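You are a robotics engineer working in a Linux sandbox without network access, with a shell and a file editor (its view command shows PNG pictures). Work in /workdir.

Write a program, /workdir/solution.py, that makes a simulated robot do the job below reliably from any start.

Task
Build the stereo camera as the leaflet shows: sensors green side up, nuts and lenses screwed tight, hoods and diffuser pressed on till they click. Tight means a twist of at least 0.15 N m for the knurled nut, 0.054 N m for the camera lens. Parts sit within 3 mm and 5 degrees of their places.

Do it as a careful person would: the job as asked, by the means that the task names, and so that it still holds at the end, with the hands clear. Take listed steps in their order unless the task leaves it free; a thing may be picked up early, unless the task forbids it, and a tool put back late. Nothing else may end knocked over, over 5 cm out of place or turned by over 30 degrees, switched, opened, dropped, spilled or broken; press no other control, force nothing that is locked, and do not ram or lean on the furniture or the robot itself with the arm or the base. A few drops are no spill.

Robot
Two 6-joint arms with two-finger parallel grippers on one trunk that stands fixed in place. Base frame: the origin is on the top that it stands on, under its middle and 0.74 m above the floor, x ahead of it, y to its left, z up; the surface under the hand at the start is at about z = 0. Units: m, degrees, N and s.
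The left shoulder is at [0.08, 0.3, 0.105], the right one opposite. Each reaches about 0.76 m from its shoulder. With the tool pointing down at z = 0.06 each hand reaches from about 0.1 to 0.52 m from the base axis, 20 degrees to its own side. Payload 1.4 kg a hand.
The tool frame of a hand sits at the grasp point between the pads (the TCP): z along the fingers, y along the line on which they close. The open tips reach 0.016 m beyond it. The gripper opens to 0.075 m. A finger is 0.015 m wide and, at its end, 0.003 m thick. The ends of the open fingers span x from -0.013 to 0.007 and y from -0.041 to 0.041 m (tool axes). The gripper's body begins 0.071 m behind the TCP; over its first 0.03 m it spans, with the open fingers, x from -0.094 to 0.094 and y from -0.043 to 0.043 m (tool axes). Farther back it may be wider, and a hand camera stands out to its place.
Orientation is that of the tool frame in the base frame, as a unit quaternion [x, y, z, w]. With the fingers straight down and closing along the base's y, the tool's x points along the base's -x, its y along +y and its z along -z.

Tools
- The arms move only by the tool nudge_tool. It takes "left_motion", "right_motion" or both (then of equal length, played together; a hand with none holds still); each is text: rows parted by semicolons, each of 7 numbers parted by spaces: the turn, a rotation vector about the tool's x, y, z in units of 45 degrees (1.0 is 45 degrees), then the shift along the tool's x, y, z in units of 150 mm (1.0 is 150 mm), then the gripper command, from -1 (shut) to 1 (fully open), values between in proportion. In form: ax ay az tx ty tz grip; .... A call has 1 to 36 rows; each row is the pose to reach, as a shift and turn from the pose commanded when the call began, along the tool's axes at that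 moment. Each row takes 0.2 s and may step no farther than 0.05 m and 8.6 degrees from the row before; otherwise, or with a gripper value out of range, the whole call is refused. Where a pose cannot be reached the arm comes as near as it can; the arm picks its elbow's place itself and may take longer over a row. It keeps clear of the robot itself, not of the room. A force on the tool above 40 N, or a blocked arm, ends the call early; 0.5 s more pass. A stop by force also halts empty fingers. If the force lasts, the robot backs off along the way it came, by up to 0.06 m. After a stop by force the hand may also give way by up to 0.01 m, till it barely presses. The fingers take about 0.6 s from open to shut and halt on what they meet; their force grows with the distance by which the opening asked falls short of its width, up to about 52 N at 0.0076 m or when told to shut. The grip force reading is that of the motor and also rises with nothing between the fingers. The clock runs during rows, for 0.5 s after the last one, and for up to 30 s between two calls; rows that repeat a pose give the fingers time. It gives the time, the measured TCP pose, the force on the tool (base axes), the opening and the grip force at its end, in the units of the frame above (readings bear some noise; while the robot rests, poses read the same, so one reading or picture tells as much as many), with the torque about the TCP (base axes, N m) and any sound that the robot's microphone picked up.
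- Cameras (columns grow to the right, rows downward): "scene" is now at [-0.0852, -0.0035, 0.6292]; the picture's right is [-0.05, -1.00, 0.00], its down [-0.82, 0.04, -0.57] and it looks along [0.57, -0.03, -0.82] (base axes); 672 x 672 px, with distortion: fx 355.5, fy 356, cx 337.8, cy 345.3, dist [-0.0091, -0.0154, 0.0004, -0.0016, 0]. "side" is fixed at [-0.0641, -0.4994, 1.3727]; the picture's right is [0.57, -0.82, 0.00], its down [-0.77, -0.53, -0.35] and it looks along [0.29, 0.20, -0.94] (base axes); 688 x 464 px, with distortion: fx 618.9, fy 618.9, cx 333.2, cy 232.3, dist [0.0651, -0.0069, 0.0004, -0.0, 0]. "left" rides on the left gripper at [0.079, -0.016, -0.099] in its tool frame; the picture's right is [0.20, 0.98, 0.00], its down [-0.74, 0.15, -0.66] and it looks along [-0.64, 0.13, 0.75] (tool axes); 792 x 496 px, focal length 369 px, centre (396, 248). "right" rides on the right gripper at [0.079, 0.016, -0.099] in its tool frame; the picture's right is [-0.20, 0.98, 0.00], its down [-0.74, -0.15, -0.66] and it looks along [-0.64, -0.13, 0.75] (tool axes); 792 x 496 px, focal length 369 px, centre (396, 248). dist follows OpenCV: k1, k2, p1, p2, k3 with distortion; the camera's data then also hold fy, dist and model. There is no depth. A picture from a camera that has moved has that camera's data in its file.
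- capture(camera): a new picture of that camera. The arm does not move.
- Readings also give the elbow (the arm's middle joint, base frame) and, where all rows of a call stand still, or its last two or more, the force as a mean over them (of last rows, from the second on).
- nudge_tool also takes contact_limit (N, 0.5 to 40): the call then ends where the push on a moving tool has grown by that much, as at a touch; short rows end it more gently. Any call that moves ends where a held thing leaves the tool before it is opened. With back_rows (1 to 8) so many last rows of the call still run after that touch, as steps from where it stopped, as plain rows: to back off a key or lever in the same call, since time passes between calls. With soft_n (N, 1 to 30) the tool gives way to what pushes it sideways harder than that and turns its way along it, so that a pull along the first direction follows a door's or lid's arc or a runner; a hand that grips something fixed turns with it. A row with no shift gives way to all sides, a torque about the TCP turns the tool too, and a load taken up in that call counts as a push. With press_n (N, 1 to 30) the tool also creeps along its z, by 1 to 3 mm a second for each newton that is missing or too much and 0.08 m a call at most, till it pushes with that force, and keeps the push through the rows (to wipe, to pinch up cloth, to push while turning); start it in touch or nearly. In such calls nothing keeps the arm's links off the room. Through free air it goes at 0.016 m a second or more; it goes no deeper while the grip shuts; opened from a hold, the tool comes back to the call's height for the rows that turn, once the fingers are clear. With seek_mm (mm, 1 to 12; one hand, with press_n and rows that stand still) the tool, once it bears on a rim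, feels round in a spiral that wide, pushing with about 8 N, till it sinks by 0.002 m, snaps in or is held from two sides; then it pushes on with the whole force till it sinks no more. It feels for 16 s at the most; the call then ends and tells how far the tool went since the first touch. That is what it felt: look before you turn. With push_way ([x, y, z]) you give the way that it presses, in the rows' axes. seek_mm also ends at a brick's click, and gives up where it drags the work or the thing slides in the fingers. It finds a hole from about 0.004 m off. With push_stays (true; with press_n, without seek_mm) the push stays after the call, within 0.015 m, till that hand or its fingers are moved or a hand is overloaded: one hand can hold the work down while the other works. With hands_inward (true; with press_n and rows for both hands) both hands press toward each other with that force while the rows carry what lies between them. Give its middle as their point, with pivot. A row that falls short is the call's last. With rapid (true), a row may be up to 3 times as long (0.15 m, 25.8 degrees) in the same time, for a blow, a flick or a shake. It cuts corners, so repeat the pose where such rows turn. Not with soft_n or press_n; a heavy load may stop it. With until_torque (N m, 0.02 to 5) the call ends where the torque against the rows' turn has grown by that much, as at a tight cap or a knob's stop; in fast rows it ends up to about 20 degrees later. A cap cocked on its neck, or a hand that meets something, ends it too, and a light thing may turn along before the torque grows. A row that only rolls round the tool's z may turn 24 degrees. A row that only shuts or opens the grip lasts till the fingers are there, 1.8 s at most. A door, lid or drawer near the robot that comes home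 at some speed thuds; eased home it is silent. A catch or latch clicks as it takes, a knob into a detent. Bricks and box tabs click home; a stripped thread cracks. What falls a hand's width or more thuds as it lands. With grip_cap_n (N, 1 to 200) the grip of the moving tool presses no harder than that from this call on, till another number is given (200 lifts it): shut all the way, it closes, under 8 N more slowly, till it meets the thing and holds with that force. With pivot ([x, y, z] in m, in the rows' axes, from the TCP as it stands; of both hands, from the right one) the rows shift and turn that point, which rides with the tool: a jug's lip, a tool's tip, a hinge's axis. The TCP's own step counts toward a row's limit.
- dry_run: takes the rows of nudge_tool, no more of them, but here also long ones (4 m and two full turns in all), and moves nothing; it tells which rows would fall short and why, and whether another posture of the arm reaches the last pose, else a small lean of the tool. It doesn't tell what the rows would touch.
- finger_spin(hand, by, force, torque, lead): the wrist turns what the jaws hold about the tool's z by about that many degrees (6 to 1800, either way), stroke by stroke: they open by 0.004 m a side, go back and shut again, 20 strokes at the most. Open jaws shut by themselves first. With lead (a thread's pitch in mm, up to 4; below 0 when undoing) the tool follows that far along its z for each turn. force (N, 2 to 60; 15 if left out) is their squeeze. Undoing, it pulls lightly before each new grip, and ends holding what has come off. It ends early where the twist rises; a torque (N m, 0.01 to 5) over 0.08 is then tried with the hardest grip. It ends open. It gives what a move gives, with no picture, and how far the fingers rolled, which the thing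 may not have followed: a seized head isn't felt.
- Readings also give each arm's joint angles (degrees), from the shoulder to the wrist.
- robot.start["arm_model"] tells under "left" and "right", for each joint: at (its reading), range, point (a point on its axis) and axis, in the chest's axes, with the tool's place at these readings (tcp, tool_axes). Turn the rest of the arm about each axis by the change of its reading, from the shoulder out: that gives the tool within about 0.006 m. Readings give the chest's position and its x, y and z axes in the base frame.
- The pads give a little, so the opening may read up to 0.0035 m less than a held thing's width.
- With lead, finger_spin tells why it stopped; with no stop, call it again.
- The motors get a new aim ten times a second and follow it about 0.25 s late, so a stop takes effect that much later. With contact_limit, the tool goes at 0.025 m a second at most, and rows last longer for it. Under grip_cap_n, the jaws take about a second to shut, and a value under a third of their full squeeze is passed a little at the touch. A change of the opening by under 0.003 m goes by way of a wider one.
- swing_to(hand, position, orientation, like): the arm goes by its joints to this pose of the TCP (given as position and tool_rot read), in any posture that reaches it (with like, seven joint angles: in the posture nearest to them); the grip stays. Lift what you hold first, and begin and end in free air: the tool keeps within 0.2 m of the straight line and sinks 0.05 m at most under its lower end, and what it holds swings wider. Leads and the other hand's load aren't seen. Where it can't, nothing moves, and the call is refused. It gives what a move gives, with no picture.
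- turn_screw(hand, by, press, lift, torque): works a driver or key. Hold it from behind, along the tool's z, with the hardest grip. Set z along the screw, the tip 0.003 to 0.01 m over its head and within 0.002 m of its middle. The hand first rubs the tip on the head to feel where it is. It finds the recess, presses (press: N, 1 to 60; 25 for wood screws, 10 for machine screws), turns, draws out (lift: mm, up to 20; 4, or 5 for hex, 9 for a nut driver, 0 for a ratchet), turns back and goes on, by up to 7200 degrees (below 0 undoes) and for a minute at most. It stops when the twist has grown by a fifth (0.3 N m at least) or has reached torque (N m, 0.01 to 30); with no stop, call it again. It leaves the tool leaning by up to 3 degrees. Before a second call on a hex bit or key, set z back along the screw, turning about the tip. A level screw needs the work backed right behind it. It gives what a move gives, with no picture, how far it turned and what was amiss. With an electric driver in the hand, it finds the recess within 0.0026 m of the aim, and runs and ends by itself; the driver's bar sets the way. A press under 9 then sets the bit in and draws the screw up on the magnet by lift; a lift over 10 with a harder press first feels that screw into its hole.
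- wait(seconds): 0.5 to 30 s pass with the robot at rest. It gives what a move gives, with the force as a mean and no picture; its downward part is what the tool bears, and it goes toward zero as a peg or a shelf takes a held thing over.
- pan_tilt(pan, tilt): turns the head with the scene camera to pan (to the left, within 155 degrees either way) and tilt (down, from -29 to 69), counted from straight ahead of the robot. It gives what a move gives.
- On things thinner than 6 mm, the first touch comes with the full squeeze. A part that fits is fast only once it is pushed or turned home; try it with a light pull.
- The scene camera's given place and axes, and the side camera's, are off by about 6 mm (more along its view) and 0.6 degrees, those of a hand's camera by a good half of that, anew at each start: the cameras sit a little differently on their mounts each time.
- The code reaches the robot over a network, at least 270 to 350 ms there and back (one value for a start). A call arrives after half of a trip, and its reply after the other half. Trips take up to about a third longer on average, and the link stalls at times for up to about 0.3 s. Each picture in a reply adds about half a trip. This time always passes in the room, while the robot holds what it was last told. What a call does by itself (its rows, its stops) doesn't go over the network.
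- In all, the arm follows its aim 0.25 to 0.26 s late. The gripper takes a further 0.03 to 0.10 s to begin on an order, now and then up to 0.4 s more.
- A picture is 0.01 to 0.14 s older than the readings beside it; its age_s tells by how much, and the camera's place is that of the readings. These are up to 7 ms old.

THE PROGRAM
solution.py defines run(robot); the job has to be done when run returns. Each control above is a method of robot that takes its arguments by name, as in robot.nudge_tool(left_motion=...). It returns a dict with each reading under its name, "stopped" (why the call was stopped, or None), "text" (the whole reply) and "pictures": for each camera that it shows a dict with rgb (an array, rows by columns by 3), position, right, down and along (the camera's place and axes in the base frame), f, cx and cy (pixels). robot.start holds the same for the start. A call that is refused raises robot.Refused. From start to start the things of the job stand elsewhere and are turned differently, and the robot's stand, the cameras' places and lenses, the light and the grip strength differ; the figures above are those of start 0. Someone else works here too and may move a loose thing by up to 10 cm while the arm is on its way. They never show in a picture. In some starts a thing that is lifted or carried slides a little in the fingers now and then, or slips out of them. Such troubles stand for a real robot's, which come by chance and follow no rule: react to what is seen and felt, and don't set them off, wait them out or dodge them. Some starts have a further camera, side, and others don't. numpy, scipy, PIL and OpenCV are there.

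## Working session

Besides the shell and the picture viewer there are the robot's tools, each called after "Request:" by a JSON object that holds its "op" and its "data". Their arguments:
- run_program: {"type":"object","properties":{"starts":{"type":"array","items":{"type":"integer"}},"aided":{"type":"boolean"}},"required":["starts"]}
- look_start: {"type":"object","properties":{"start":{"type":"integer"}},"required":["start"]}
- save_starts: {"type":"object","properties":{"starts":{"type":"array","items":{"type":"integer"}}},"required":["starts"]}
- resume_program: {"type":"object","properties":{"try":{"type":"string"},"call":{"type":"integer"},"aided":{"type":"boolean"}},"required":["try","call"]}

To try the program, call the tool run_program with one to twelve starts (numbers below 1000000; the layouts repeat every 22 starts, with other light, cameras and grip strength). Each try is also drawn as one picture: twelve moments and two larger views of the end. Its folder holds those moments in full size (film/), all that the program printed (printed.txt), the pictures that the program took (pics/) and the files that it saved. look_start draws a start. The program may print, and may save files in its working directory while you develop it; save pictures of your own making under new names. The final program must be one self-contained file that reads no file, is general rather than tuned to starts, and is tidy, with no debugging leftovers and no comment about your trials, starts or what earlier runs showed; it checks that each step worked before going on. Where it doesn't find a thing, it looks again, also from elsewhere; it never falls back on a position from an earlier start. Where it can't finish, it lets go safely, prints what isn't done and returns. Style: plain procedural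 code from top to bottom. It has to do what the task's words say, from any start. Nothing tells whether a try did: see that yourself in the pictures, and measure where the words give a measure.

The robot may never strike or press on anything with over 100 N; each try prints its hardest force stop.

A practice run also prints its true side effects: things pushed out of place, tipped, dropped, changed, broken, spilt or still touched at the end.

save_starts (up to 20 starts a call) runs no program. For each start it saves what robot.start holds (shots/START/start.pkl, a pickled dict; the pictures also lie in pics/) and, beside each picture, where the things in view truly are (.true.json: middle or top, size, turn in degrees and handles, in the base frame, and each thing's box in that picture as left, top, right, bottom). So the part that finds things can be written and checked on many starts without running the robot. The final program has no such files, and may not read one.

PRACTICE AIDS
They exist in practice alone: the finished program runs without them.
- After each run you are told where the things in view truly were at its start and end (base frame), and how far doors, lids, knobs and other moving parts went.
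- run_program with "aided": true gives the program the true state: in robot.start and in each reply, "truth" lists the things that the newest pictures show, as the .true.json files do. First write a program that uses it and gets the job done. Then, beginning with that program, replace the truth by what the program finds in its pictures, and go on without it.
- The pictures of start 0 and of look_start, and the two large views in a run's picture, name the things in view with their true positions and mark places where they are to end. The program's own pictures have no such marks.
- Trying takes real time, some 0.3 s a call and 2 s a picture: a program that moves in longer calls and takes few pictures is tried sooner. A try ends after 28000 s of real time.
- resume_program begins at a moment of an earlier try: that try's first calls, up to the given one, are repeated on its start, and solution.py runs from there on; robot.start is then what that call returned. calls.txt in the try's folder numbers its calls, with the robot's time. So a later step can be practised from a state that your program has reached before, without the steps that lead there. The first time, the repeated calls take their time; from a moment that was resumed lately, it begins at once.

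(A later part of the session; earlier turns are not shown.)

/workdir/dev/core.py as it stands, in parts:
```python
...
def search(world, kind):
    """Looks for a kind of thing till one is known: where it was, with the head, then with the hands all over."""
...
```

```bash
cd /workdir/runs; tail -22 037_start107/out.txt | cut -c1-210; echo; tail -32 037_start111/out.txt | cut -c1-260
```

```text
[124 219s] SETBACK no free way was found ['build_in', 'pick', 'approach', 'go_over', 'travel']
Setback: no free way was found
[124 219s] ===== sensor board 60 cpu45 03:09
[124 219s]  plan right pitch -24 q6 11 w40 cost 9.7 False (82.3 -163.7 15.9) trust 0.66
[125 219s]    dry right hand would fall short: row 30.. (row 30: the arm would meet the robot's body; short by 0.006 m and 0.0 degrees; no clear posture reaches the las
[125 219s] SETBACK no free way was found ['build_in', 'pick', 'approach', 'go_over', 'travel']
Setback: no free way was found
[125 219s] ===== sensor board 60 cpu46 03:09
[125 219s]  plan right pitch 18 q6 -71 w36 cost 10.1 True (80.7 -168.6 17.8) trust 0.66
[126 219s]    dry right hand would fall short: row 23.. (row 23: the arm would meet the robot's body; short by 0.01 m and 0.0 degrees; no clear posture reaches the last
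[126 219s] SETBACK no free way was found ['build_in', 'pick', 'approach', 'go_over', 'travel']
Setback: no free way was found
[126 219s] ===== sensor board 60 cpu46 03:09
[126 219s]  plan left pitch 18 q6 18 w40 cost 10.8 False (82.6 -164.7 17.8) trust 0.66
[127 219s]    dry left hand would fall short: row 33.. (row 33: the arm would meet the robot's body; short by 0.012 m and 0.0 degrees; no clear posture reaches the last
[127 219s] SETBACK no free way was found ['build_in', 'pick', 'approach', 'go_over', 'travel']
Setback: no free way was found
[127 219s] ===== sensor board 60 cpu46 03:10
[127 219s]  plan left pitch 24 q6 -74 w36 cost 11.8 False (87.5 -166.3 17.9) trust 0.66
[128 219s]    dry left hand would fall short: row 33.. (row 33: the arm would meet the robot's body; short by 0.019 m and 0.0 degrees; no clear posture reaches the last
[128 219s] too many setbacks
[128 219s] end cpu47

[127 245s] round nut86:1 nut90:0 diff87@284,-72 lens79:2 proj85:2 hood90:1 hood91@306,-170 hold90:2 lens70:2 hold85:3 filt77:2 spac82:2 boar75:1 filt75:3 hood33@587,-231 plat83:1 plat88:0 spac86:2 hold43@493,244
[127 245s] ===== sensor board 60 cpu55 03:10
[127 245s] SETBACK the sensor board or its place is out of reach ['run', 'build_in', 'pick', 'approach', 'plan_pick']
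Setback: the sensor board or its place is out of reach
[133 260s] round nut86:1 nut90:0 diff87@284,-71 lens79:2 proj85:2 hood90:1 hood91@306,-170 hold90:2 lens70:2 hold85:3 filt77:2 spac82:2 boar75:1 filt75:3 hood33@587,-231 plat83:1 plat88:0 spac86:2 hold43@493,244
[133 260s] ===== sensor board 60 cpu63 03:11
[133 260s] SETBACK the sensor board or its place is out of reach ['run', 'build_in', 'pick', 'approach', 'plan_pick']
Setback: the sensor board or its place is out of reach
[139 277s] round nut86:1 nut90:0 diff87@284,-71 lens79:2 proj85:2 hood90:1 hood91@306,-170 hold90:2 lens70:2 hold85:3 filt77:2 spac82:2 boar75:1 filt75:3 hood33@587,-231 plat83:1 plat88:0 spac86:2 hold43@493,244
[139 277s] ===== sensor board 60 cpu71 03:11
[139 277s] SETBACK the sensor board or its place is out of reach ['run', 'build_in', 'pick', 'approach', 'plan_pick']
Setback: the sensor board or its place is out of reach
[145 292s] round nut86:1 nut90:0 diff87@284,-71 lens79:2 proj85:2 hood90:1 hood91@306,-170 hold90:2 lens70:2 hold85:3 filt77:2 spac82:2 boar75:1 filt75:3 hood33@587,-231 plat83:1 plat88:0 spac86:2 hold43@493,244
[145 292s] ===== sensor board 60 cpu79 03:11
[145 292s] SETBACK the sensor board or its place is out of reach ['run', 'build_in', 'pick', 'approach', 'plan_pick']
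Setback: the sensor board or its place is out of reach
[151 308s] round nut86:1 nut90:0 diff87@284,-71 lens79:2 proj85:2 hood90:1 hood91@306,-170 hold90:2 lens70:2 hold85:3 filt77:2 spac82:2 boar75:1 filt75:3 hood33@587,-231 plat83:1 plat88:0 spac86:2 hold43@493,244
[151 308s] ===== sensor board 60 cpu87 03:12
[151 308s] SETBACK the sensor board or its place is out of reach ['run', 'build_in', 'pick', 'approach', 'plan_pick']
Setback: the sensor board or its place is out of reach
[157 324s] round nut86:1 nut90:0 diff87@284,-71 lens79:2 proj85:2 hood90:1 hood91@306,-170 hold90:2 lens70:2 hold85:3 filt77:2 spac82:2 boar75:1 filt75:3 hood33@587,-231 plat83:1 plat88:0 spac86:2 hold43@493,244
[157 324s] ===== sensor board 60 cpu95 03:12
[157 324s] SETBACK the sensor board or its place is out of reach ['run', 'build_in', 'pick', 'approach', 'plan_pick']
Setback: the sensor board or its place is out of reach
[163 340s] round nut86:1 nut90:0 diff87@284,-71 lens79:2 proj85:2 hood90:1 hood91@306,-170 hold90:2 lens70:2 hold85:3 filt77:2 spac82:2 boar75:1 filt75:3 hood33@587,-231 plat83:1 plat88:0 spac86:2 hold43@493,244
[163 340s] ===== sensor board 60 cpu103 03:13
[163 340s] SETBACK the sensor board or its place is out of reach ['run', 'build_in', 'pick', 'approach', 'plan_pick']
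Setback: the sensor board or its place is out of reach
[169 356s] round nut86:1 nut90:0 diff87@284,-71 lens79:2 proj85:2 hood90:1 hood91@306,-170 hold90:2 lens70:2 hold85:3 filt77:2 spac82:2 boar75:1 filt75:3 hood33@587,-231 plat83:1 plat88:0 spac86:2 hold43@493,244
[169 356s] ===== sensor board 60 cpu111 03:13
[169 356s] too many setbacks
[169 356s] end cpu111
```

```bash
cd /workdir/runs; ls | tr '\n' ' '; echo; grep -A12 '===== sensor board 60' 032_start23/out.txt | grep -E 'plan|SETB|picked' | cut -c1-150 | head -5;  for d in *_start19; do echo $d; grep -A40 '===== sensor board 60' $d/out.txt | grep -E 'plan|SETB|picked|dry' | cut -c1-150| head -12; done; grep -E 'plan' 037_start107/out.txt | cut -c1-120; grep -E 'calibrated|surveyed' 037_start111/out.txt 032_start23/out.txt | cut -c1-250
```

```text
003_start13 004_start13 004_start18 005_start13 006_start18 007_start13 008_start13 009_start18 010_start13 011_start13 012_start13 013_start13 014_start13 015_start13 016_start13 017_start13 018_start13 019_start13 020_start0 020_start13 020_start3 020_start8 021_start13 022_start13 022_start3 023_start13 023_start3 024_start13 024_start3 025_start0 025_start1 025_start10 025_start11 025_start13 025_start2 025_start4 025_start5 025_start6 025_start7 025_start8 025_start9 026_start5 026_start9 027_start1 027_start12 027_start14 027_start15 027_start16 027_start17 027_start19 027_start20 027_start21 027_start8 028_start22 028_start23 029_start22 030_start22 031_start23 032_start22 032_start23 032_start27 032_start34 033_start100 033_start101 033_start102 033_start103 033_start104 033_start105 033_start106 033_start107 033_start108 033_start109 033_start110 033_start111 037_start100 037_start101 037_start102 037_start103 037_start104 037_start105 037_start106 037_start107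 037_start108 037_start109 037_start110 037_start111 
[106 208s]  plan left pitch -18 q6 40 w36 cost 2.5 True (152.9 340.8 15.7) trust 0.72
[109 212s]  plan left pitch -18 q6 40 w36 cost 2.2 True (152.9 340.8 15.7) trust 0.75
[123 230s]  picked open 35.6 su 0.88 (-2.1 0.0 -2.2 -0.1 0.2 0.5)
027_start19
[76 159s]  plan right pitch 0 q6 -38 w36 cost 0.8 True (183.9 -250.2 17.0) trust 0.75
[79 172s]  plan right pitch 0 q6 -38 w36 cost 0.3 True (184.4 -250.5 17.0) trust 0.75
[106 211s]  plan right pitch 18 q6 -71 w36 cost 2.7 True (80.7 -168.6 17.8) trust 0.66
[107 211s]  plan right pitch 24 q6 -79 w36 cost 5.6 True (79.8 -168.9 17.9) trust 0.66
[108 211s]  plan left pitch 12 q6 18 w40 cost 7.9 False (82.9 -165.6 17.7) trust 0.66
[111 219s]  plan left pitch 18 q6 -73 w36 cost 8.9 False (86.5 -166.6 17.8) trust 0.66
[112 219s]  plan left pitch 18 q6 110 w36 cost 9.4 False (80.7 -168.6 17.8) trust 0.66
[124 219s]  plan right pitch -24 q6 11 w40 cost 9.7 False (82.3 -163.7 15.9) trust 0.66
[125 219s]  plan right pitch 18 q6 -71 w36 cost 10.1 True (80.7 -168.6 17.8) trust 0.66
[126 219s]  plan left pitch 18 q6 18 w40 cost 10.8 False (82.6 -164.7 17.8) trust 0.66
[127 219s]  plan left pitch 24 q6 -74 w36 cost 11.8 False (87.5 -166.3 17.9) trust 0.66
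037_start111/out.txt:[51 108s] calibrated left (-1.1 -0.1 0.4 -2.0 2.3 -2.9 -0.0 -0.2 0.1 0.4) (-9.1 -5.1 -4.3) mount (-0.1 1.1 0.2) misfit (0.4 0.9 2.3)
037_start111/out.txt:[70 150s] calibrated right (0.3 -0.5 0.5 -2.9 -2.6 -2.7 0.1 0.1 0.1 0.5) (-12.4 4.1 1.1) mount (3.4 1.3 -5.5) misfit (0.5 1.1 2.5)
037_start111/out.txt:[87 188s] surveyed 21 of 16 nut86:1 nut90:0 diff87@284,-71 lens79:2 proj85:2 hood90:1 hood91@306,-170 hold86:2 lens70:1 hold85:3 filt77:2 boar79:2 spac82:2 boar71:1 filt75:3 hood33@587,-231 plat83:1 plat88:0 spac86:2 hold31@285,4
032_start23/out.txt:[51 111s] calibrated left (-0.6 0.0 -1.5 -2.3 2.1 -3.0 0.0 0.2 0.2 0.2) (-9.2 -3.4 -3.2) mount (2.8 -2.8 0.1) misfit (0.4 1.1 2.3)
032_start23/out.txt:[70 152s] calibrated right (0.5 -0.8 -0.4 -2.5 -2.6 -2.8 0.1 0.2 0.3 0.5) (-6.3 6.3 -1.6) mount (1.7 -0.8 -2.1) misfit (0.5 1.3 3.6)
032_start23/out.txt:[76 160s] surveyed 19 of 16 nut83:4 nut85:3 diff87@286,-72 hood71@308,-170 lens77:4 hood86:3 proj77:4 hold87:4 lens67:1 hold84:5 boar72:2 spac73:5 filt48:5 filt71:5 spac81:2 plat94:3 plat84:2 boar78:3 diff42@553,335
```

```bash
cd /workdir/runs; grep -A60 '===== sensor board 60' 037_start107/out.txt | grep -v '^Setback\|=====' | cut -c1-190 | head -24; grep -h 'dry' 03[27]_*/out.txt 027_*/out.txt| sed 's/.*dry//; s/row [0-9]*/row/g; s/short by.*//' | sort | uniq -c; tail -3 037_start107/calls.txt | cut -c1-300; cat ../dev/t_body.py
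```

```text
[106 211s]  plan right pitch 18 q6 -71 w36 cost 2.7 True (80.7 -168.6 17.8) trust 0.66
[107 211s]    dry right hand would fall short: row 17.. (row 17: the arm would meet the robot's body; short by 0.011 m and 0.0 degrees; no clear posture reaches the las
[107 211s] SETBACK no free way was found ['build_in', 'pick', 'approach', 'go_over', 'travel']
[107 211s]  plan right pitch 24 q6 -79 w36 cost 5.6 True (79.8 -168.9 17.9) trust 0.66
[108 211s]    dry right hand would fall short: row 20.. (row 20: the arm would meet the robot's body; short by 0.013 m and 0.0 degrees; no clear posture reaches the las
[108 211s] SETBACK no free way was found ['build_in', 'pick', 'approach', 'go_over', 'travel']
[108 211s]  plan left pitch 12 q6 18 w40 cost 7.9 False (82.9 -165.6 17.7) trust 0.66
[111 219s]    dry left hand would fall short: row 31.. (row 31: the arm would meet the other arm; short by 0.021 m and 2.0 degrees; no clear posture reaches the last po
[111 219s] SETBACK no free way was found ['build_in', 'pick', 'approach', 'go_over', 'travel']
[111 219s]  plan left pitch 18 q6 -73 w36 cost 8.9 False (86.5 -166.6 17.8) trust 0.66
[112 219s]    dry left hand would fall short: row 33.. (row 33: the arm would meet the robot's body; short by 0.021 m and 0.0 degrees; no clear posture reaches the last
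[112 219s] SETBACK no free way was found ['build_in', 'pick', 'approach', 'go_over', 'travel']
[112 219s]  plan left pitch 18 q6 110 w36 cost 9.4 False (80.7 -168.6 17.8) trust 0.66
[113 219s]    dry left hand would fall short: row 30.. (row 30: the arm would meet the other arm; short by 0.018 m and 1.0 degrees; no clear posture reaches the last po
[114 219s]    dry left hand would fall short: row 29.. (row 29: the arm would meet the other arm; short by 0.015 m and 0.0 degrees; no clear posture reaches the last po
[115 219s]    dry left hand would fall short: row 29.. (row 29: the arm would meet the other arm; short by 0.016 m and 0.0 degrees; no clear posture reaches the last po
[116 219s]    dry left hand would fall short: row 28.. (row 28: the arm would meet the other arm; short by 0.016 m and 1.0 degrees; no clear posture reaches the last po
[117 219s]    dry left hand would fall short: row 30.. (row 30: the arm would meet the other arm; short by 0.032 m and 2.0 degrees; no clear posture reaches the last po
[118 219s]    dry left hand would fall short: row 30.. (row 30: the arm would meet the other arm; short by 0.032 m and 2.0 degrees; no clear posture reaches the last po
[119 219s]    dry left hand would fall short: row 31.. (row 31: the arm would meet the other arm; short by 0.012 m and 5.0 degrees; no clear posture reaches the last po
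[120 219s]    dry left hand would fall short: row 30.. (row 30: the arm would meet the other arm; short by 0.007 m and 3.0 degrees; no clear posture reaches the last po
[121 219s]    dry left hand would fall short: row 30.. (row 30: the arm would meet the other arm; short by 0.023 m and 6.0 degrees; no clear posture reaches the last po
[122 219s]    dry left hand would fall short: row 22.. (row 22: the arm would meet the other arm; short by 0.006 m and 1.0 degrees; no clear posture reaches the last po
[123 219s]    dry left hand would fall short: row 24.. (row 24: the arm would meet the robot's body; short by 0.018 m and 15.0 degrees; no clear posture reaches the las
      1  left hand would fall short: row (row: the arm would meet the robot's body; 
     11  left hand would fall short: row.. (row: the arm would meet the other arm; 
      7  left hand would fall short: row.. (row: the arm would meet the robot's body; 
      2  right hand would fall short: row (row: the arm would meet the robot's body; 
      4  right hand would fall short: row.. (row: the arm would meet the robot's body; 
126 227.5 s dry_run
127 228.3 s dry_run
128 229.0 s dry_run
from off import *
import re
out=pickle.load(open('../runs/021_start13/probe.pkl','rb')); w=start_world(13); a=w.arms['left']; pts=hand_points(a,75)
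rows=[]; why={}
for qs,t in out:
    m=re.search(r'\(row (\d+): ([^;]*); short by ([\d.]+) m and ([\d.]+)',t)
    k=m.group(2) if m else 'none'; why[k]=why.get(k,0)+1
    if not m or 'body' not in k: continue
    i=int(m.group(1))-1; q=qs[i].copy(); 
    T=chain('left',q)[0]; r=length(T[:2,3]-arm_base('left')[:2])
    if i>6: q[0]+=min(4.2*DEG,float(m.group(3))*1000/r)
    T=chain('left',q)[0]; H=apply(T,pts); L=arm_balls('left',q)
    B=np.vstack([np.c_[H,np.zeros(len(H))],L[4:]])
    d=length(B[:,None,:3]-MAST[:,:3])-B[:,3:]-MAST[:,3]; j,m_=np.unravel_index(d.argmin(),d.shape)
    own=(length(H[:,None]-L[:6,:3])-L[:6,3]).min()
    rows.append((i,d.min(),own,m_,j-len(H),*B[j,:3],*(pts[j] if j<len(H) else (0,0,0)),r,q[0]/DEG))
print(why); R=np.array(rows); np.set_printoptions(precision=0)
print(np.percentile(R[R[:,0]>6][:,1],[0,10,25,50,75,90,100])); print(R[R[:,0]<=6])
S=R[R[:,0]>6]; print(S[np.argsort(-S[:,1])][::6])
```

View /workdir/runs/037_start107/film.png

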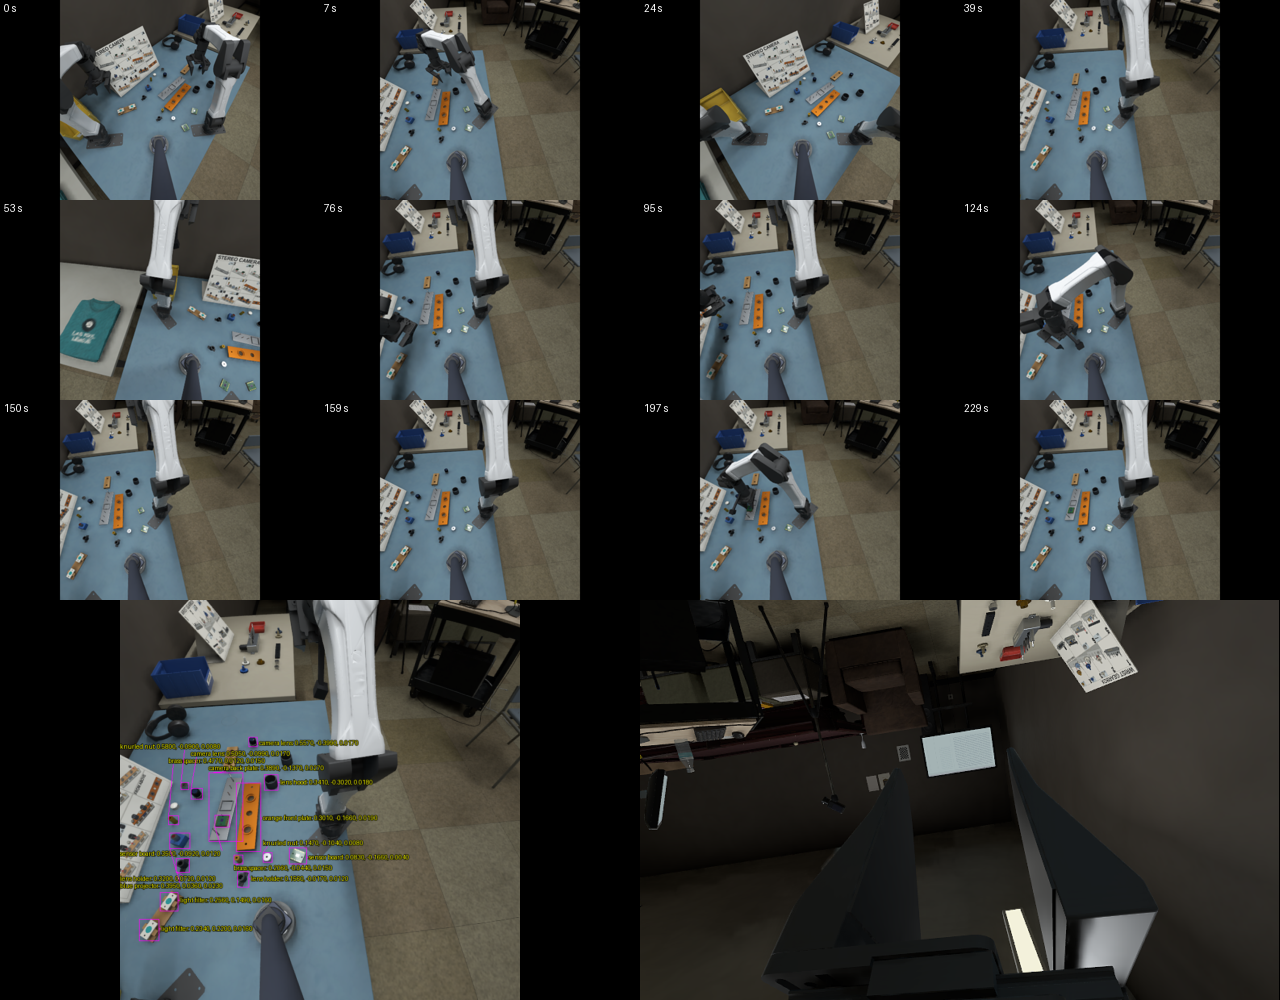

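```bash
cd /workdir/runs; cat > ../dev/lg.sh <<'E'
#!/bin/bash
# lg.sh RUN FROM TO : compact log
awk -v a=$2 -v b=$3 '{n=substr($1,2)+0} /^\[/ && n>=a && n<=b' /workdir/runs/$1/out.txt | grep -vE "${4:-NOPE}|  work |stroke|twist|=====|observe" | sed -E "s/ [0-9]+s\]/]/; s/ +/ /g; s/\['.*'(\w+)', '(\w+)'\]/<\1 \2>/; s/ F\([^)]*\)//; s/([0-9])\.0\b/\1/g" | cut -c1-${5:-150}
E
chmod +x ../dev/lg.sh; grep -n 'DROP' 037_start{100,102,103,108}/out.txt | cut -c1-60; ../dev/lg.sh 037_start100 170 282 'round|lower' | tail -42
```

```text
037_start100/out.txt:49:[136 264s] DROP mode 0
037_start100/out.txt:91:[225 401s] DROP mode 0
037_start102/out.txt:43:[139 252s] DROP mode 2
037_start103/out.txt:74:[220 388s] DROP mode 0
037_start108/out.txt:43:[168 332s] DROP mode 0
037_start108/out.txt:117:[314 533s] DROP mode 0
037_start108/out.txt:173:[431 693s] DROP mode 1
[173] held True (0 0.4 0.2) along -0.2 across 0.4
[176] MOVED sensor board (381 -131 12) tilt 0 from (382 -130 46)
[176] seen z 0.59 su 0.99
[176] plan left pitch 0 q6 25 w24 cost 0.9 True (139.7 62.2 30.3) trust 0.84
[182] plan left pitch 0 q6 25 w24 cost 0.2 True (139.6 62.2 30.3) trust 0.85
[193] picked open 22.8 su 0.99 (0.3 -0 1 0.1 -0.2 0.4)
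[195] MOVED light filter (292 -50 52) tilt 1 from (194 7 16)
[199] lined (-0.4 -1.2 14.2 -0.2 0.2 -0.4) sag 0
[204] held True (-0.4 0.1 0.3) along -0.5 across 0.2
[207] MOVED light filter (293 -49 18) tilt 0 from (292 -50 52)
[207] seen z 0.17 su 0.97
[207] plan right pitch 0 q6 -100 w24 cost 1.6 True (195 12.5 30.3) trust 0.83
[212] plan right pitch 0 q6 -100 w24 cost 0.5 True (194.9 12.4 30.3) trust 0.83
[224] picked open 22.8 su 0.97 (0.1 0 0.5 -0.4 -0 -0.1)
[225] DROP mode 0
[226] MOVED light filter (258 -87 2) tilt 180 from (293 -49 18)
[226] !! nudge_tool (test) the held thing left the tool {}
[227] SETBACK the part left the fingers <travel play>
[232] stray light filter None T(293 -49 18)y-43t0 T(258 -87 2)y-71t180
[235] stray light filter (260.5 -80.6 0.1) tilt 0 0.86 T(293 -49 18)y-43t0 T(258 -87 2)y-71t180
[238] holds True 0.97 (258.6 -80.1 -3.8) tilt 0
[238] SETBACK the light filter or its place is out of reach <approach plan_pick>
[246] SETBACK the light filter or its place is out of reach <approach plan_pick>
[252] SETBACK the light filter or its place is out of reach <approach plan_pick>
[258] SETBACK the light filter or its place is out of reach <approach plan_pick>
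[264] SETBACK the light filter or its place is out of reach <approach plan_pick>
[270] SETBACK the light filter or its place is out of reach <approach plan_pick>
[276] SETBACK the light filter or its place is out of reach <approach plan_pick>
[282] too many setbacks
[282] end cpu110
```

```bash
cd /workdir/runs; ../dev/lg.sh 037_start102 120 244 'round|lower' | head -32; echo; ../dev/lg.sh 037_start103 190 380 'round|lower' | head -50
```

```text
[122] plan left pitch 0 q6 -42 w36 cost 0.3 True (421.1 249.8 17) trust 0.81
[133] picked open 35.2 su 0.97 (-1 -0.2 -2.2 -0.4 0.4 -0.2)
[135] MOVED sensor board (357 101 50) tilt 0 from (272 12 48)
[139] lined (1.6 0.1 24.9 -0.3 -0.7 -0.3) sag 0
[139] DROP mode 2
[140] !! nudge_tool (test) the held thing left the tool {}
[141] SETBACK the part left the fingers <follow play>
[143] MOVED sensor board (353 103 26) tilt 61 from (357 101 50)
[146] stray sensor board None T(272 12 12)y46t0 T(353 103 26)y-135t61
[149] stray sensor board None T(272 12 12)y46t0 T(353 103 26)y-135t61
[152] stray sensor board None T(272 12 12)y46t0 T(353 103 26)y-135t61
[155] stray sensor board None T(272 12 12)y46t0 T(353 103 26)y-135t61
[161] stray sensor board None T(272 12 12)y46t0 T(353 103 26)y-135t61
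[164] stray sensor board None T(272 12 12)y46t0 T(353 103 26)y-135t61
[167] stray sensor board None T(272 12 12)y46t0 T(353 103 26)y-135t61
[175] search sensor board
[200] stray sensor board (351.2 96.6 16.1) tilt 60 0.66 T(272 12 12)y46t0 T(353 103 26)y-135t61
[200] SETBACK the sensor board or its place is out of reach <approach plan_pick>
[208] SETBACK the sensor board or its place is out of reach <approach plan_pick>
[214] SETBACK the sensor board or its place is out of reach <approach plan_pick>
[220] SETBACK the sensor board or its place is out of reach <approach plan_pick>
[226] SETBACK the sensor board or its place is out of reach <approach plan_pick>
[232] SETBACK the sensor board or its place is out of reach <approach plan_pick>
[238] SETBACK the sensor board or its place is out of reach <approach plan_pick>
[244] too many setbacks
[244] end cpu122

[191] lined (1.5 0.9 17.8 -0 0.6 0.2) sag 0
[201] held True (-0.9 0.2 1.1) along -1.4 across 0.4
[204] MOVED light filter (341 271 18) tilt 0 from (341 273 48)
[204] seen z 0.19 su 0.98
[204] plan left pitch 0 q6 24 w24 cost 1.1 True (312.7 494 30.3) trust 0.77
[207] plan left pitch 0 q6 23 w24 cost 0.2 True (312.5 493.7 30.3) trust 0.89
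[219] picked open 22.7 su 0.99 (-0.4 -0.1 1.2 0.1 -0.5 0.1)
[220] DROP mode 0
[221] MOVED light filter (389 217 6) tilt 20 from (341 271 18)
[221] !! nudge_tool (test) the held thing left the tool {}
[222] SETBACK the part left the fingers <travel play>
[227] stray light filter None T(341 271 18)y95t0 T(389 217 6)y87t20
[230] stray light filter None T(341 271 18)y95t0 T(389 217 6)y87t20
[233] stray light filter None T(341 271 18)y95t0 T(389 217 6)y87t20
[236] stray light filter None T(341 271 18)y95t0 T(389 217 6)y87t20
[242] stray light filter None T(341 271 18)y95t0 T(389 217 6)y87t20
[245] stray light filter None T(341 271 18)y95t0 T(389 217 6)y87t20
[248] stray light filter None T(341 271 18)y95t0 T(389 217 6)y87t20
[256] plan left pitch -12 q6 114 w24 cost 3.3 True (535.9 35.8 28.9) trust 0.43
[259] stray light filter None T(341 271 18)y95t0 T(389 217 6)y87t20
[259] search light filter
[286] stray light filter None T(341 271 18)y95t0 T(389 217 6)y87t20
[289] stray light filter (297.9 130.8 29.5) tilt 42 0.56 T(341 271 18)y95t0 T(389 217 6)y87t20
[289] plan left pitch -18 q6 24 w24 cost 3.5 True (306.3 132.1 45) trust 0.56
[292] holds False 0.16 (297.9 130.8 29.5) tilt 42
[292] stray light filter None T(341 271 18)y95t0 T(389 217 6)y87t20
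[292] search light filter
[319] stray light filter None T(341 271 18)y95t0 T(389 217 6)y87t20
[322] stray light filter None T(341 271 18)y95t0 T(389 217 6)y87t20
[325] stray light filter None T(341 271 18)y95t0 T(389 217 6)y87t20
[328] stray light filter None T(341 271 18)y95t0 T(389 217 6)y87t20
[333] stray light filter None T(341 271 18)y95t0 T(389 217 6)y87t20
[336] stray light filter (523.7 379.6 12.3) tilt 34 0.77 T(341 271 18)y95t0 T(389 217 6)y87t20
[336] SETBACK the light filter or its place is out of reach <approach plan_pick>
[344] SETBACK the light filter or its place is out of reach <approach plan_pick>
[350] SETBACK the light filter or its place is out of reach <approach plan_pick>
[356] SETBACK the light filter or its place is out of reach <approach plan_pick>
[362] SETBACK the light filter or its place is out of reach <approach plan_pick>
[368] SETBACK the light filter or its place is out of reach <approach plan_pick>
[374] SETBACK the light filter or its place is out of reach <approach plan_pick>
[380] too many setbacks
[380] end cpu191
```

```bash
cd /workdir/runs; cat > ../dev/drops.py <<'E'
import re,glob,sys
for d in sorted(glob.glob(f'/workdir/runs/{sys.argv[1]}_*')):
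    L=open(d+'/out.txt').read().split('\n'); part=None; idx=[]
    for i,l in enumerate(L):
        m=re.search(r'===== (.*?) (-?\d+) cpu',l)
        if m and (m[1],m[2])!=part: part=(m[1],m[2]); idx.append((i,part))
    for (i,p),(j,_) in zip(idx,idx[1:]+[(len(L),0)]):
        seg=L[i:j]; lost=[k for k,l in enumerate(seg) if 'left the fingers' in l and 'SETBACK' in l]; sb=[l for l in seg if 'SETBACK' in l]
        if not sb: continue
        call=lambda l:int(l[1:].split()[0])
        land=''
        if lost:
            t=[l for l in seg[lost[0]:] if 'stray' in l]
            land=re.sub(r'y-?\d+','',t[0][t[0].find('T('):]) if t and 'T(' in t[0] else ''
        mode=[l[-1] for l in seg if 'DROP' in l]
        ok=j<len(L) or 'is built' in '\n'.join(L[-4:])
        print(d[-3:],p[0].split()[-1],call(seg[0]),'+',call([l for l in seg if l.startswith('[')][-1])-call(seg[0]),'mode',*mode,'lost',len(lost),'sb',len(sb),'OK' if ok else 'FAIL',land)
E
python ../dev/drops.py 037
```

```text
100 board 112 + 64 mode 0 lost 1 sb 3 OK T(214.0 -109.0 23.0)t0 T(293.0 -50.0 12.0)t0
100 filter 207 + 75 mode 0 lost 1 sb 8 FAIL T(293.0 -49.0 18.0)t0 T(258.0 -87.0 2.0)t180
101 board 104 + 62 mode 1 lost 1 sb 1 OK T(372.0 199.0 25.0)t54 T(373.0 76.0 12.0)t0
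101 holder 227 + 119 mode 0 lost 1 sb 1 OK T(263.0 313.0 10.0)t90 T(310.0 518.0 12.0)t0
101 projector 374 + 39 mode 2 lost 1 sb 1 OK T(377.0 136.0 31.0)t0
101 nut 565 + 51 mode 0 lost 1 sb 1 OK T(371.0 28.0 54.0)t0 T(457.0 51.0 8.0)t0
101 lens 699 + 95 mode 1 lost 1 sb 4 OK T(380.0 196.0 57.0)t0 T(373.0 75.0 54.0)t0
101 hood 794 + 349 mode 0 lost 1 sb 6 OK T(363.0 -50.0 22.0)t90
101 hood 1143 + 380 mode lost 0 sb 8 FAIL 
102 board 119 + 125 mode 2 lost 1 sb 8 FAIL T(272.0 12.0 12.0)t0 T(353.0 103.0 26.0)t61
103 filter 204 + 176 mode 0 lost 1 sb 8 FAIL T(341.0 271.0 18.0)t0 T(389.0 217.0 6.0)t20
104 board 76 + 40 mode 2 lost 1 sb 1 OK T(310.0 217.0 12.0)t0 T(429.0 429.0 4.0)t0
104 board 116 + 80 mode 0 lost 1 sb 1 OK T(310.0 217.0 12.0)t0 T(348.0 351.0 10.0)t17
104 holder 264 + 54 mode 0 lost 1 sb 1 OK T(365.0 208.0 12.0)t0 T(401.0 601.0 12.0)t0
104 spacer 408 + 131 mode 0 lost 1 sb 1 OK T(307.0 169.0 23.0)t0 T(332.0 420.0 7.0)t90
104 nut 632 + 59 mode 0 lost 1 sb 1 OK T(307.0 168.0 54.0)t0 T(371.0 116.0 8.0)t0
104 lens 694 + 110 mode 0 lost 1 sb 1 OK T(331.0 108.0 17.0)t0 T(421.0 72.0 17.0)t0
104 lens 804 + 94 mode lost 0 sb 1 OK 
105 filter 163 + 79 mode 0 lost 1 sb 2 OK T(181.0 83.0 16.0)t0 T(212.0 -71.0 25.0)t0
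105 holder 282 + 35 mode 1 lost 1 sb 1 OK T(380.0 295.0 12.0)t0 T(313.0 -42.0 32.0)t0
105 holder 317 + 178 mode 0 lost 1 sb 3 OK T(339.0 178.0 10.0)t90 T(313.0 -42.0 32.0)t0
105 projector 495 + 32 mode 1 lost 1 sb 1 OK T(355.0 -85.0 31.0)t0
105 spacer 527 + 92 mode 0 lost 1 sb 4 OK T(187.0 220.0 15.0)t0 T(225.0 -5.0 15.0)t0
105 nut 710 + 60 mode lost 1 sb 1 OK T(408.0 24.0 8.0)t0 T(190.0 -159.0 8.0)t0
105 hood 1010 + 55 mode 0 lost 1 sb 1 OK T(313.0 -42.0 60.0)t0
105 diffuser 1065 + 154 mode lost 0 sb 1 OK 
106 filter 171 + 205 mode 0 lost 1 sb 1 OK T(335.0 174.0 18.0)t0 T(396.0 111.0 2.0)t0
106 holder 376 + 34 mode 1 lost 1 sb 1 OK T(438.0 522.0 12.0)t0 T(335.0 174.0 32.0)t0
106 plate 533 + 72 mode 0 lost 1 sb 1 OK T(267.0 109.0 19.0)t0
106 lens 778 + 107 mode 0 lost 1 sb 1 OK T(335.0 174.0 54.0)t0 T(308.0 -38.0 17.0)t0
106 hood 885 + 155 mode 1 lost 1 sb 2 OK T(466.0 -240.0 18.0)t0
106 hood 1040 + 213 mode 2 lost 1 sb 8 FAIL T(334.0 54.0 61.0)t0
107 board 106 + 22 mode lost 0 sb 8 FAIL 
108 board 149 + 63 mode 0 lost 1 sb 1 OK T(333.0 -249.0 23.0)t26 T(326.0 -164.0 12.0)t0
108 holder 296 + 57 mode 0 lost 1 sb 1 OK T(326.0 -164.0 32.0)t0 T(381.0 -175.0 12.0)t0
108 spacer 416 + 68 mode 1 lost 1 sb 8 FAIL T(354.0 -317.0 15.0)t90 T(320.0 -117.0 23.0)t0
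109 board 106 + 77 mode 0 lost 1 sb 1 OK T(354.0 463.0 4.0)t0 T(343.0 197.0 12.0)t0
109 filter 183 + 76 mode 0 lost 1 sb 3 OK T(433.0 545.0 16.0)t0 T(391.0 357.0 7.0)t13
109 holder 352 + 55 mode 0 lost 1 sb 1 OK T(276.0 390.0 12.0)t0 T(227.0 538.0 12.0)t0
109 nut 562 + 42 mode lost 0 sb 1 OK 
109 lens 716 + 458 mode 1 lost 1 sb 8 FAIL T(349.0 322.0 57.0)t25 T(343.0 196.0 54.0)t0
110 board 108 + 60 mode lost 1 sb 1 OK T(255.0 -225.0 4.0)t0 T(311.0 -19.0 12.0)t0
110 filter 204 + 61 mode 0 lost 1 sb 1 OK T(353.0 16.0 2.0)t0 T(311.0 -19.0 18.0)t0
110 projector 376 + 55 mode 2 lost 1 sb 1 OK T(351.0 -63.0 31.0)t0
110 spacer 461 + 78 mode 1 lost 1 sb 1 OK T(279.0 17.0 23.0)t0 T(483.0 -107.0 7.0)t90
110 nut 624 + 56 mode 0 lost 1 sb 1 OK T(520.0 -92.0 8.0)t0 T(279.0 17.0 54.0)t0
110 lens 683 + 563 mode 2 lost 1 sb 8 FAIL T(591.0 -467.0 17.0)t0 T(311.0 -19.0 57.0)t0
111 board 116 + 53 mode lost 0 sb 8 FAIL 
```

```bash
cd /workdir/runs; ../dev/lg.sh 037_start101 1143 1260 'round' | head -70
```

```text
[1143] seen z 1.01 su 0.93
[1143] plan left pitch 0 q6 43 w42.8 cost 1.4 True (199.5 -11.1 29.5) trust 1.00
[1149] plan left pitch 0 q6 43 w42.8 cost 0.8 True (199 -11.1 29.5) trust 1.00
[1160] picked open 41.7 su 0.87 (-0.5 0 -1.5 0.2 0.3 -0.1)
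[1162] MOVED lens hood (378 194 110) tilt 180 from (371 75 107)
[1166] lined (-0.6 -0.9 36.2 -0.1 -0.3 -0) sag 0
[1171] lower 21 (-1.3 0.2 21.5 0.1 0.1 -0.1) aim (0 0)
[1172] lower -4 (-0.9 -0.5 0.2 -0.2 -0.4 -0.1) aim (-1.3 0.3)
[1173] lower -8 (-0.8 0.1 0.2 -0.2 -0.4 -0) aim (-1.3 0.3)
[1174] lower -12 (-0.9 0.1 0 -0.4 -0.8 -0) aim (-1.3 0.3)
[1175] lower -17 (-1 0.1 -0.2 -0.5 -0.9 -0) aim (-1.3 0.3)
[1176] lower -24 (-1 0.2 -0.4 -0.7 -1.5 -0) aim (-1.3 0.3)
[1177] lower -1 (-1 0.3 2.7 -0.4 -0.8 -0) aim (-1.3 0.3)
[1177] SETBACK the hood did not click <insert press_home>
[1184] lined (0.1 -0.1 33.8 -0.2 0.1 0.3) sag 0.5
[1189] lower 21 (-0.7 0.2 22.6 0 -0.1 0.2) aim (0 0)
[1190] lower -4 (-1.2 0.6 0.2 0.3 -0.1 0.2) aim (-0.7 0.1)
[1191] lower -8 (-0.9 0.4 0 0.3 -0.1 0.2) aim (-0.7 0.1)
[1192] lower -12 (-0.6 -0.1 -0.3 0.5 -0.4 0) aim (-0.7 0.1)
[1193] lower -17 (-1.3 0.5 -0.6 0.7 -0.5 0.1) aim (-0.7 0.1)
[1194] lower -24 (-1.5 0.6 -0.7 1.3 -0.8 0.1) aim (-0.7 0.1)
[1195] lower -1 (-1.7 1.1 2.1 0.8 -0.3 0.2) aim (-0.7 0.1)
[1195] SETBACK the hood did not click <insert press_home>
[1195] set down
[1211] plan left pitch 0 q6 46 w42.8 cost 1.5 True (181 -11.5 29.5) trust 1.00
[1214] plan left pitch 0 q6 46 w42.8 cost 0.9 True (180.7 -11.4 29.5) trust 1.00
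[1225] picked open 41.3 su 0.89 (-0.5 0 -3.5 0.1 0.3 -0)
[1231] lined (-0.8 1.4 35.2 -0.2 0 -0.2) sag 0
[1233] lower 21 (-0.2 0.1 23.6 -0.2 -0 -0.2) aim (0 0)
[1234] lower -4 (-0.3 -0.4 0.6 -0.4 0.1 -0.2) aim (-0.2 -0)
[1235] lower -8 (-0.4 -0.4 0.5 -0.4 0.1 -0.2) aim (-0.2 -0)
[1236] lower -12 (-0.6 -0.5 0.3 -0.5 0.3 -0.2) aim (-0.2 -0)
[1237] lower -17 (-0.9 -0.5 0.2 -1 0.3 -0.2) aim (-0.2 -0)
[1238] lower -24 (-1.2 -0.4 0.2 -1.1 0.4 -0.3) aim (-0.2 -0)
[1239] lower -1 (-1.4 0.4 3.3 -0.8 0.5 -0.3) aim (-0.2 -0)
[1239] SETBACK the hood did not click <insert press_home>
[1239] set down
[1255] plan left pitch 0 q6 46 w42.8 cost 1.5 True (180.2 -11.1 29.5) trust 1.00
[1258] plan left pitch 0 q6 46 w42.8 cost 1 True (180.3 -11 29.5) trust 1.00
```

```bash
cd /workdir/runs; grep -E '!!|bin' 037_start105/out.txt | cut -c1-170 | grep -v 'twist\|torque' | head -20;  ../dev/lg.sh 037_start105 1065 1219 'round|lower' | head -30
```

```text
[181 318s]    !! nudge_tool (test) the held thing left the tool {}
[298 494s]    !! nudge_tool (test) the held thing left the tool {}
[335 550s]    !! nudge_tool (test) the held thing left the tool {}
[393 680s]    !! nudge_tool stopped in row 13 (left hand): the force on the tool passed its limit at 42 N (the readings are from after the {}
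[511 892s]    !! nudge_tool (test) the held thing left the tool {}
[544 934s]    !! nudge_tool (test) the held thing left the tool {}
[557 960s]    !! nudge_tool stopped in row 14 (left hand): the force on the tool passed its limit at 40 N (the readings are from after the {}
[568 984s]    !! nudge_tool stopped in row 15 (left hand): the force on the tool passed its limit at 45 N (the readings are from after the {}
[579 1008s]    !! nudge_tool stopped in row 17 (left hand): the force on the tool passed its limit at 40 N (the readings are from after the {}
[728 1248s]    !! nudge_tool stopped in row 15 (right hand): the held thing left the tool; the commanded pose is now the measured one {}
[1006 1737s]    !! nudge_tool None {'heard': 'snap'}
[1029 1771s]    !! nudge_tool (test) the held thing left the tool {}
[1061 1818s]    !! nudge_tool None {'heard': 'snap'}
[1211 2062s]    !! nudge_tool None {'heard': 'snap'}
[1065] seen z 0.36 su 0.98
[1065] plan right pitch 24 q6 -41 w24.2 cost 3 True (582.4 -198.7 19.4) trust 0.81
[1069] plan right pitch 24 q6 -41 w24.2 cost 2.6 True (582.5 -199 19.4) trust 0.81
[1083] picked open 23.2 su 0.89 (-0.6 0.1 -0.7 -0.5 -1.1 0.1)
[1087] load (-2.2 0.3 2 -0.5 -1.7 0) su 0.85
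[1094] lined (0.4 -0.4 13.9 -0 -0.4 -0.1) sag 0
[1187] SETBACK the diffuser found no way in <insert find_way_in>
[1192] load (1.4 -0.3 -1.5 0.1 1.4 0) su 0.88
[1194] lined (-1.4 -2 9.7 -0.2 0.8 -0.1) sag 0
[1211] !! nudge_tool None {'heard': 'snap'}
[1216] seen z 1.00 su 0.95
[1219] end cpu204
```

```bash
cd /workdir/runs; ../dev/lg.sh 037_start105 335 400 'round|lower' | head -24;  ../dev/lg.sh 037_start105 540 585 'round|lower' | head -20; cat ../dev/t_map.py ../dev/t_f.py
```

```text
[335] MOVED lens holder (339 178 10) tilt 90 from (380 295 12)
[335] !! nudge_tool (test) the held thing left the tool {}
[336] SETBACK the part left the fingers <travel play>
[341] stray lens holder (346.7 171.9 10.8) tilt 91 0.89 T(339 178 10)y-149t90 T(313 -42 32)y134t0
[344] holds True 0.92 (345.3 172.2 11.9) tilt 90
[344] plan left pitch 46 q6 -41 w21 cost 11.2 False (331.8 191.8 19) trust 0.89
[347] holds True 0.96 (343.8 169.4 10.9) tilt 90
[347] plan left pitch 46 q6 -40 w21 cost 10.8 False (330.3 189.1 19) trust 0.89
[351] SETBACK the lens holder is not clear from close by <build_in pick>
[360] plan left pitch 51 q6 -40 w21 cost 13.7 False (330.1 189.6 18.4) trust 0.69
[363] gone lens holder (343.8 169.4 10.9) tilt 90 0.69
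[363] holds False 0.22 (343.8 169.4 10.9) tilt 90
[363] stray lens holder None T(339 178 10)y-149t90 T(313 -42 32)y134t0
[363] search lens holder
[367] stray lens holder None T(339 178 10)y-149t90 T(313 -42 32)y134t0
[369] MOVED lens holder (346 173 10) tilt 90 from (339 178 10)
[370] stray lens holder None T(346 173 10)y-146t90 T(313 -42 32)y134t0
[373] stray lens holder None T(346 173 10)y-146t90 T(313 -42 32)y134t0
[376] stray lens holder (214.9 -12 10.1) tilt 30 0.59 T(346 173 10)y-146t90 T(313 -42 32)y134t0
[382] holds False 0.08 (214.9 -12 10.1) tilt 30
[382] stray lens holder (350.6 166.6 10.3) tilt 89 0.87 T(346 173 10)y-146t90 T(313 -42 32)y134t0
[385] holds True 0.77 (352.7 167.5 8.9) tilt 89
[385] plan left pitch 49 q6 -37 w21 cost 14.5 False (337.9 186.8 18.7) trust 0.87
[390] gone lens holder (352.7 167.5 8.9) tilt 89 0.87
[542] picked open 14.8 su 0.87 (-1.5 -0.1 -0.6 0.1 0.4 0.1)
[543] DROP mode 0
[544] MOVED brass spacer (225 -5 15) tilt 0 from (131 -31 15)
[544] !! nudge_tool (test) the held thing left the tool {}
[545] SETBACK the part left the fingers <travel play>
[549] stray spacer (227.2 -2.9 0.1) tilt 0 1.00 T(187 220 15)y112t0 T(225 -5 15)y-5t0
[552] holds True 0.97 (227.5 -3.1 -1.6) tilt 0
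[552] plan left pitch 0 q6 36 w16 cost 1.6 True (186.2 222.6 27.5) trust 0.87
[557] !! nudge_tool stopped in row 14 (left hand): the force on the tool passed its limit at 40 N (the readings are from after the {}
[557] SETBACK the arm was stopped on its way <go_over travel>
[566] plan left pitch 0 q6 75 w16 cost 1.9 True (186.3 222.6 27.5) trust 0.87
[568] !! nudge_tool stopped in row 15 (left hand): the force on the tool passed its limit at 45 N (the readings are from after the {}
[568] SETBACK the arm was stopped on its way <go_over travel>
[577] plan left pitch 0 q6 -34 w16 cost 1.9 True (186.3 222.7 27.5) trust 0.87
[579] !! nudge_tool stopped in row 17 (left hand): the force on the tool passed its limit at 40 N (the readings are from after the {}
[579] SETBACK the arm was stopped on its way <go_over travel>
from off import *
S=list(map(int,sys.argv[1:])); sheet([draw_map(surveyed(s)) for s in S],min(len(S),4),'/workdir/view/c.png',1 if len(S)<3 else .62,S)
from off import *
ims=[]; F={}
for a in sys.argv[2:]:
    if '_' in a: run=a; F=fits_of(run); continue
    fs=[f for f in F if f['n']==int(a)]
    if not fs: ims.append(cv2.resize(cv2.imread(pic_file(run,int(a)))[:,:,::-1],None,fx=2,fy=2)[200:800,400:1200]); continue
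    v=fit_view(run,fs[0]); best={}
    for f in fs:
        k=len(f['shape']),f['shape'][0].a
        if f['su']>best.get(k,{'su':0})['su']: best[k]=f
    print(a,[(f['caller'],round(f['su'],2)) for f in best.values()])
    overlay(v,[(f['shape'],f['T']) for f in best.values()],'/tmp/o'); im=cv2.imread('/tmp/o.png')[:,:,::-1]; ims.append(im if sys.argv[1]=='full' else im[200:800,400:1200])
sheet(ims,2,'../view/c.png',.55 if sys.argv[1]=='full' else 1)
```

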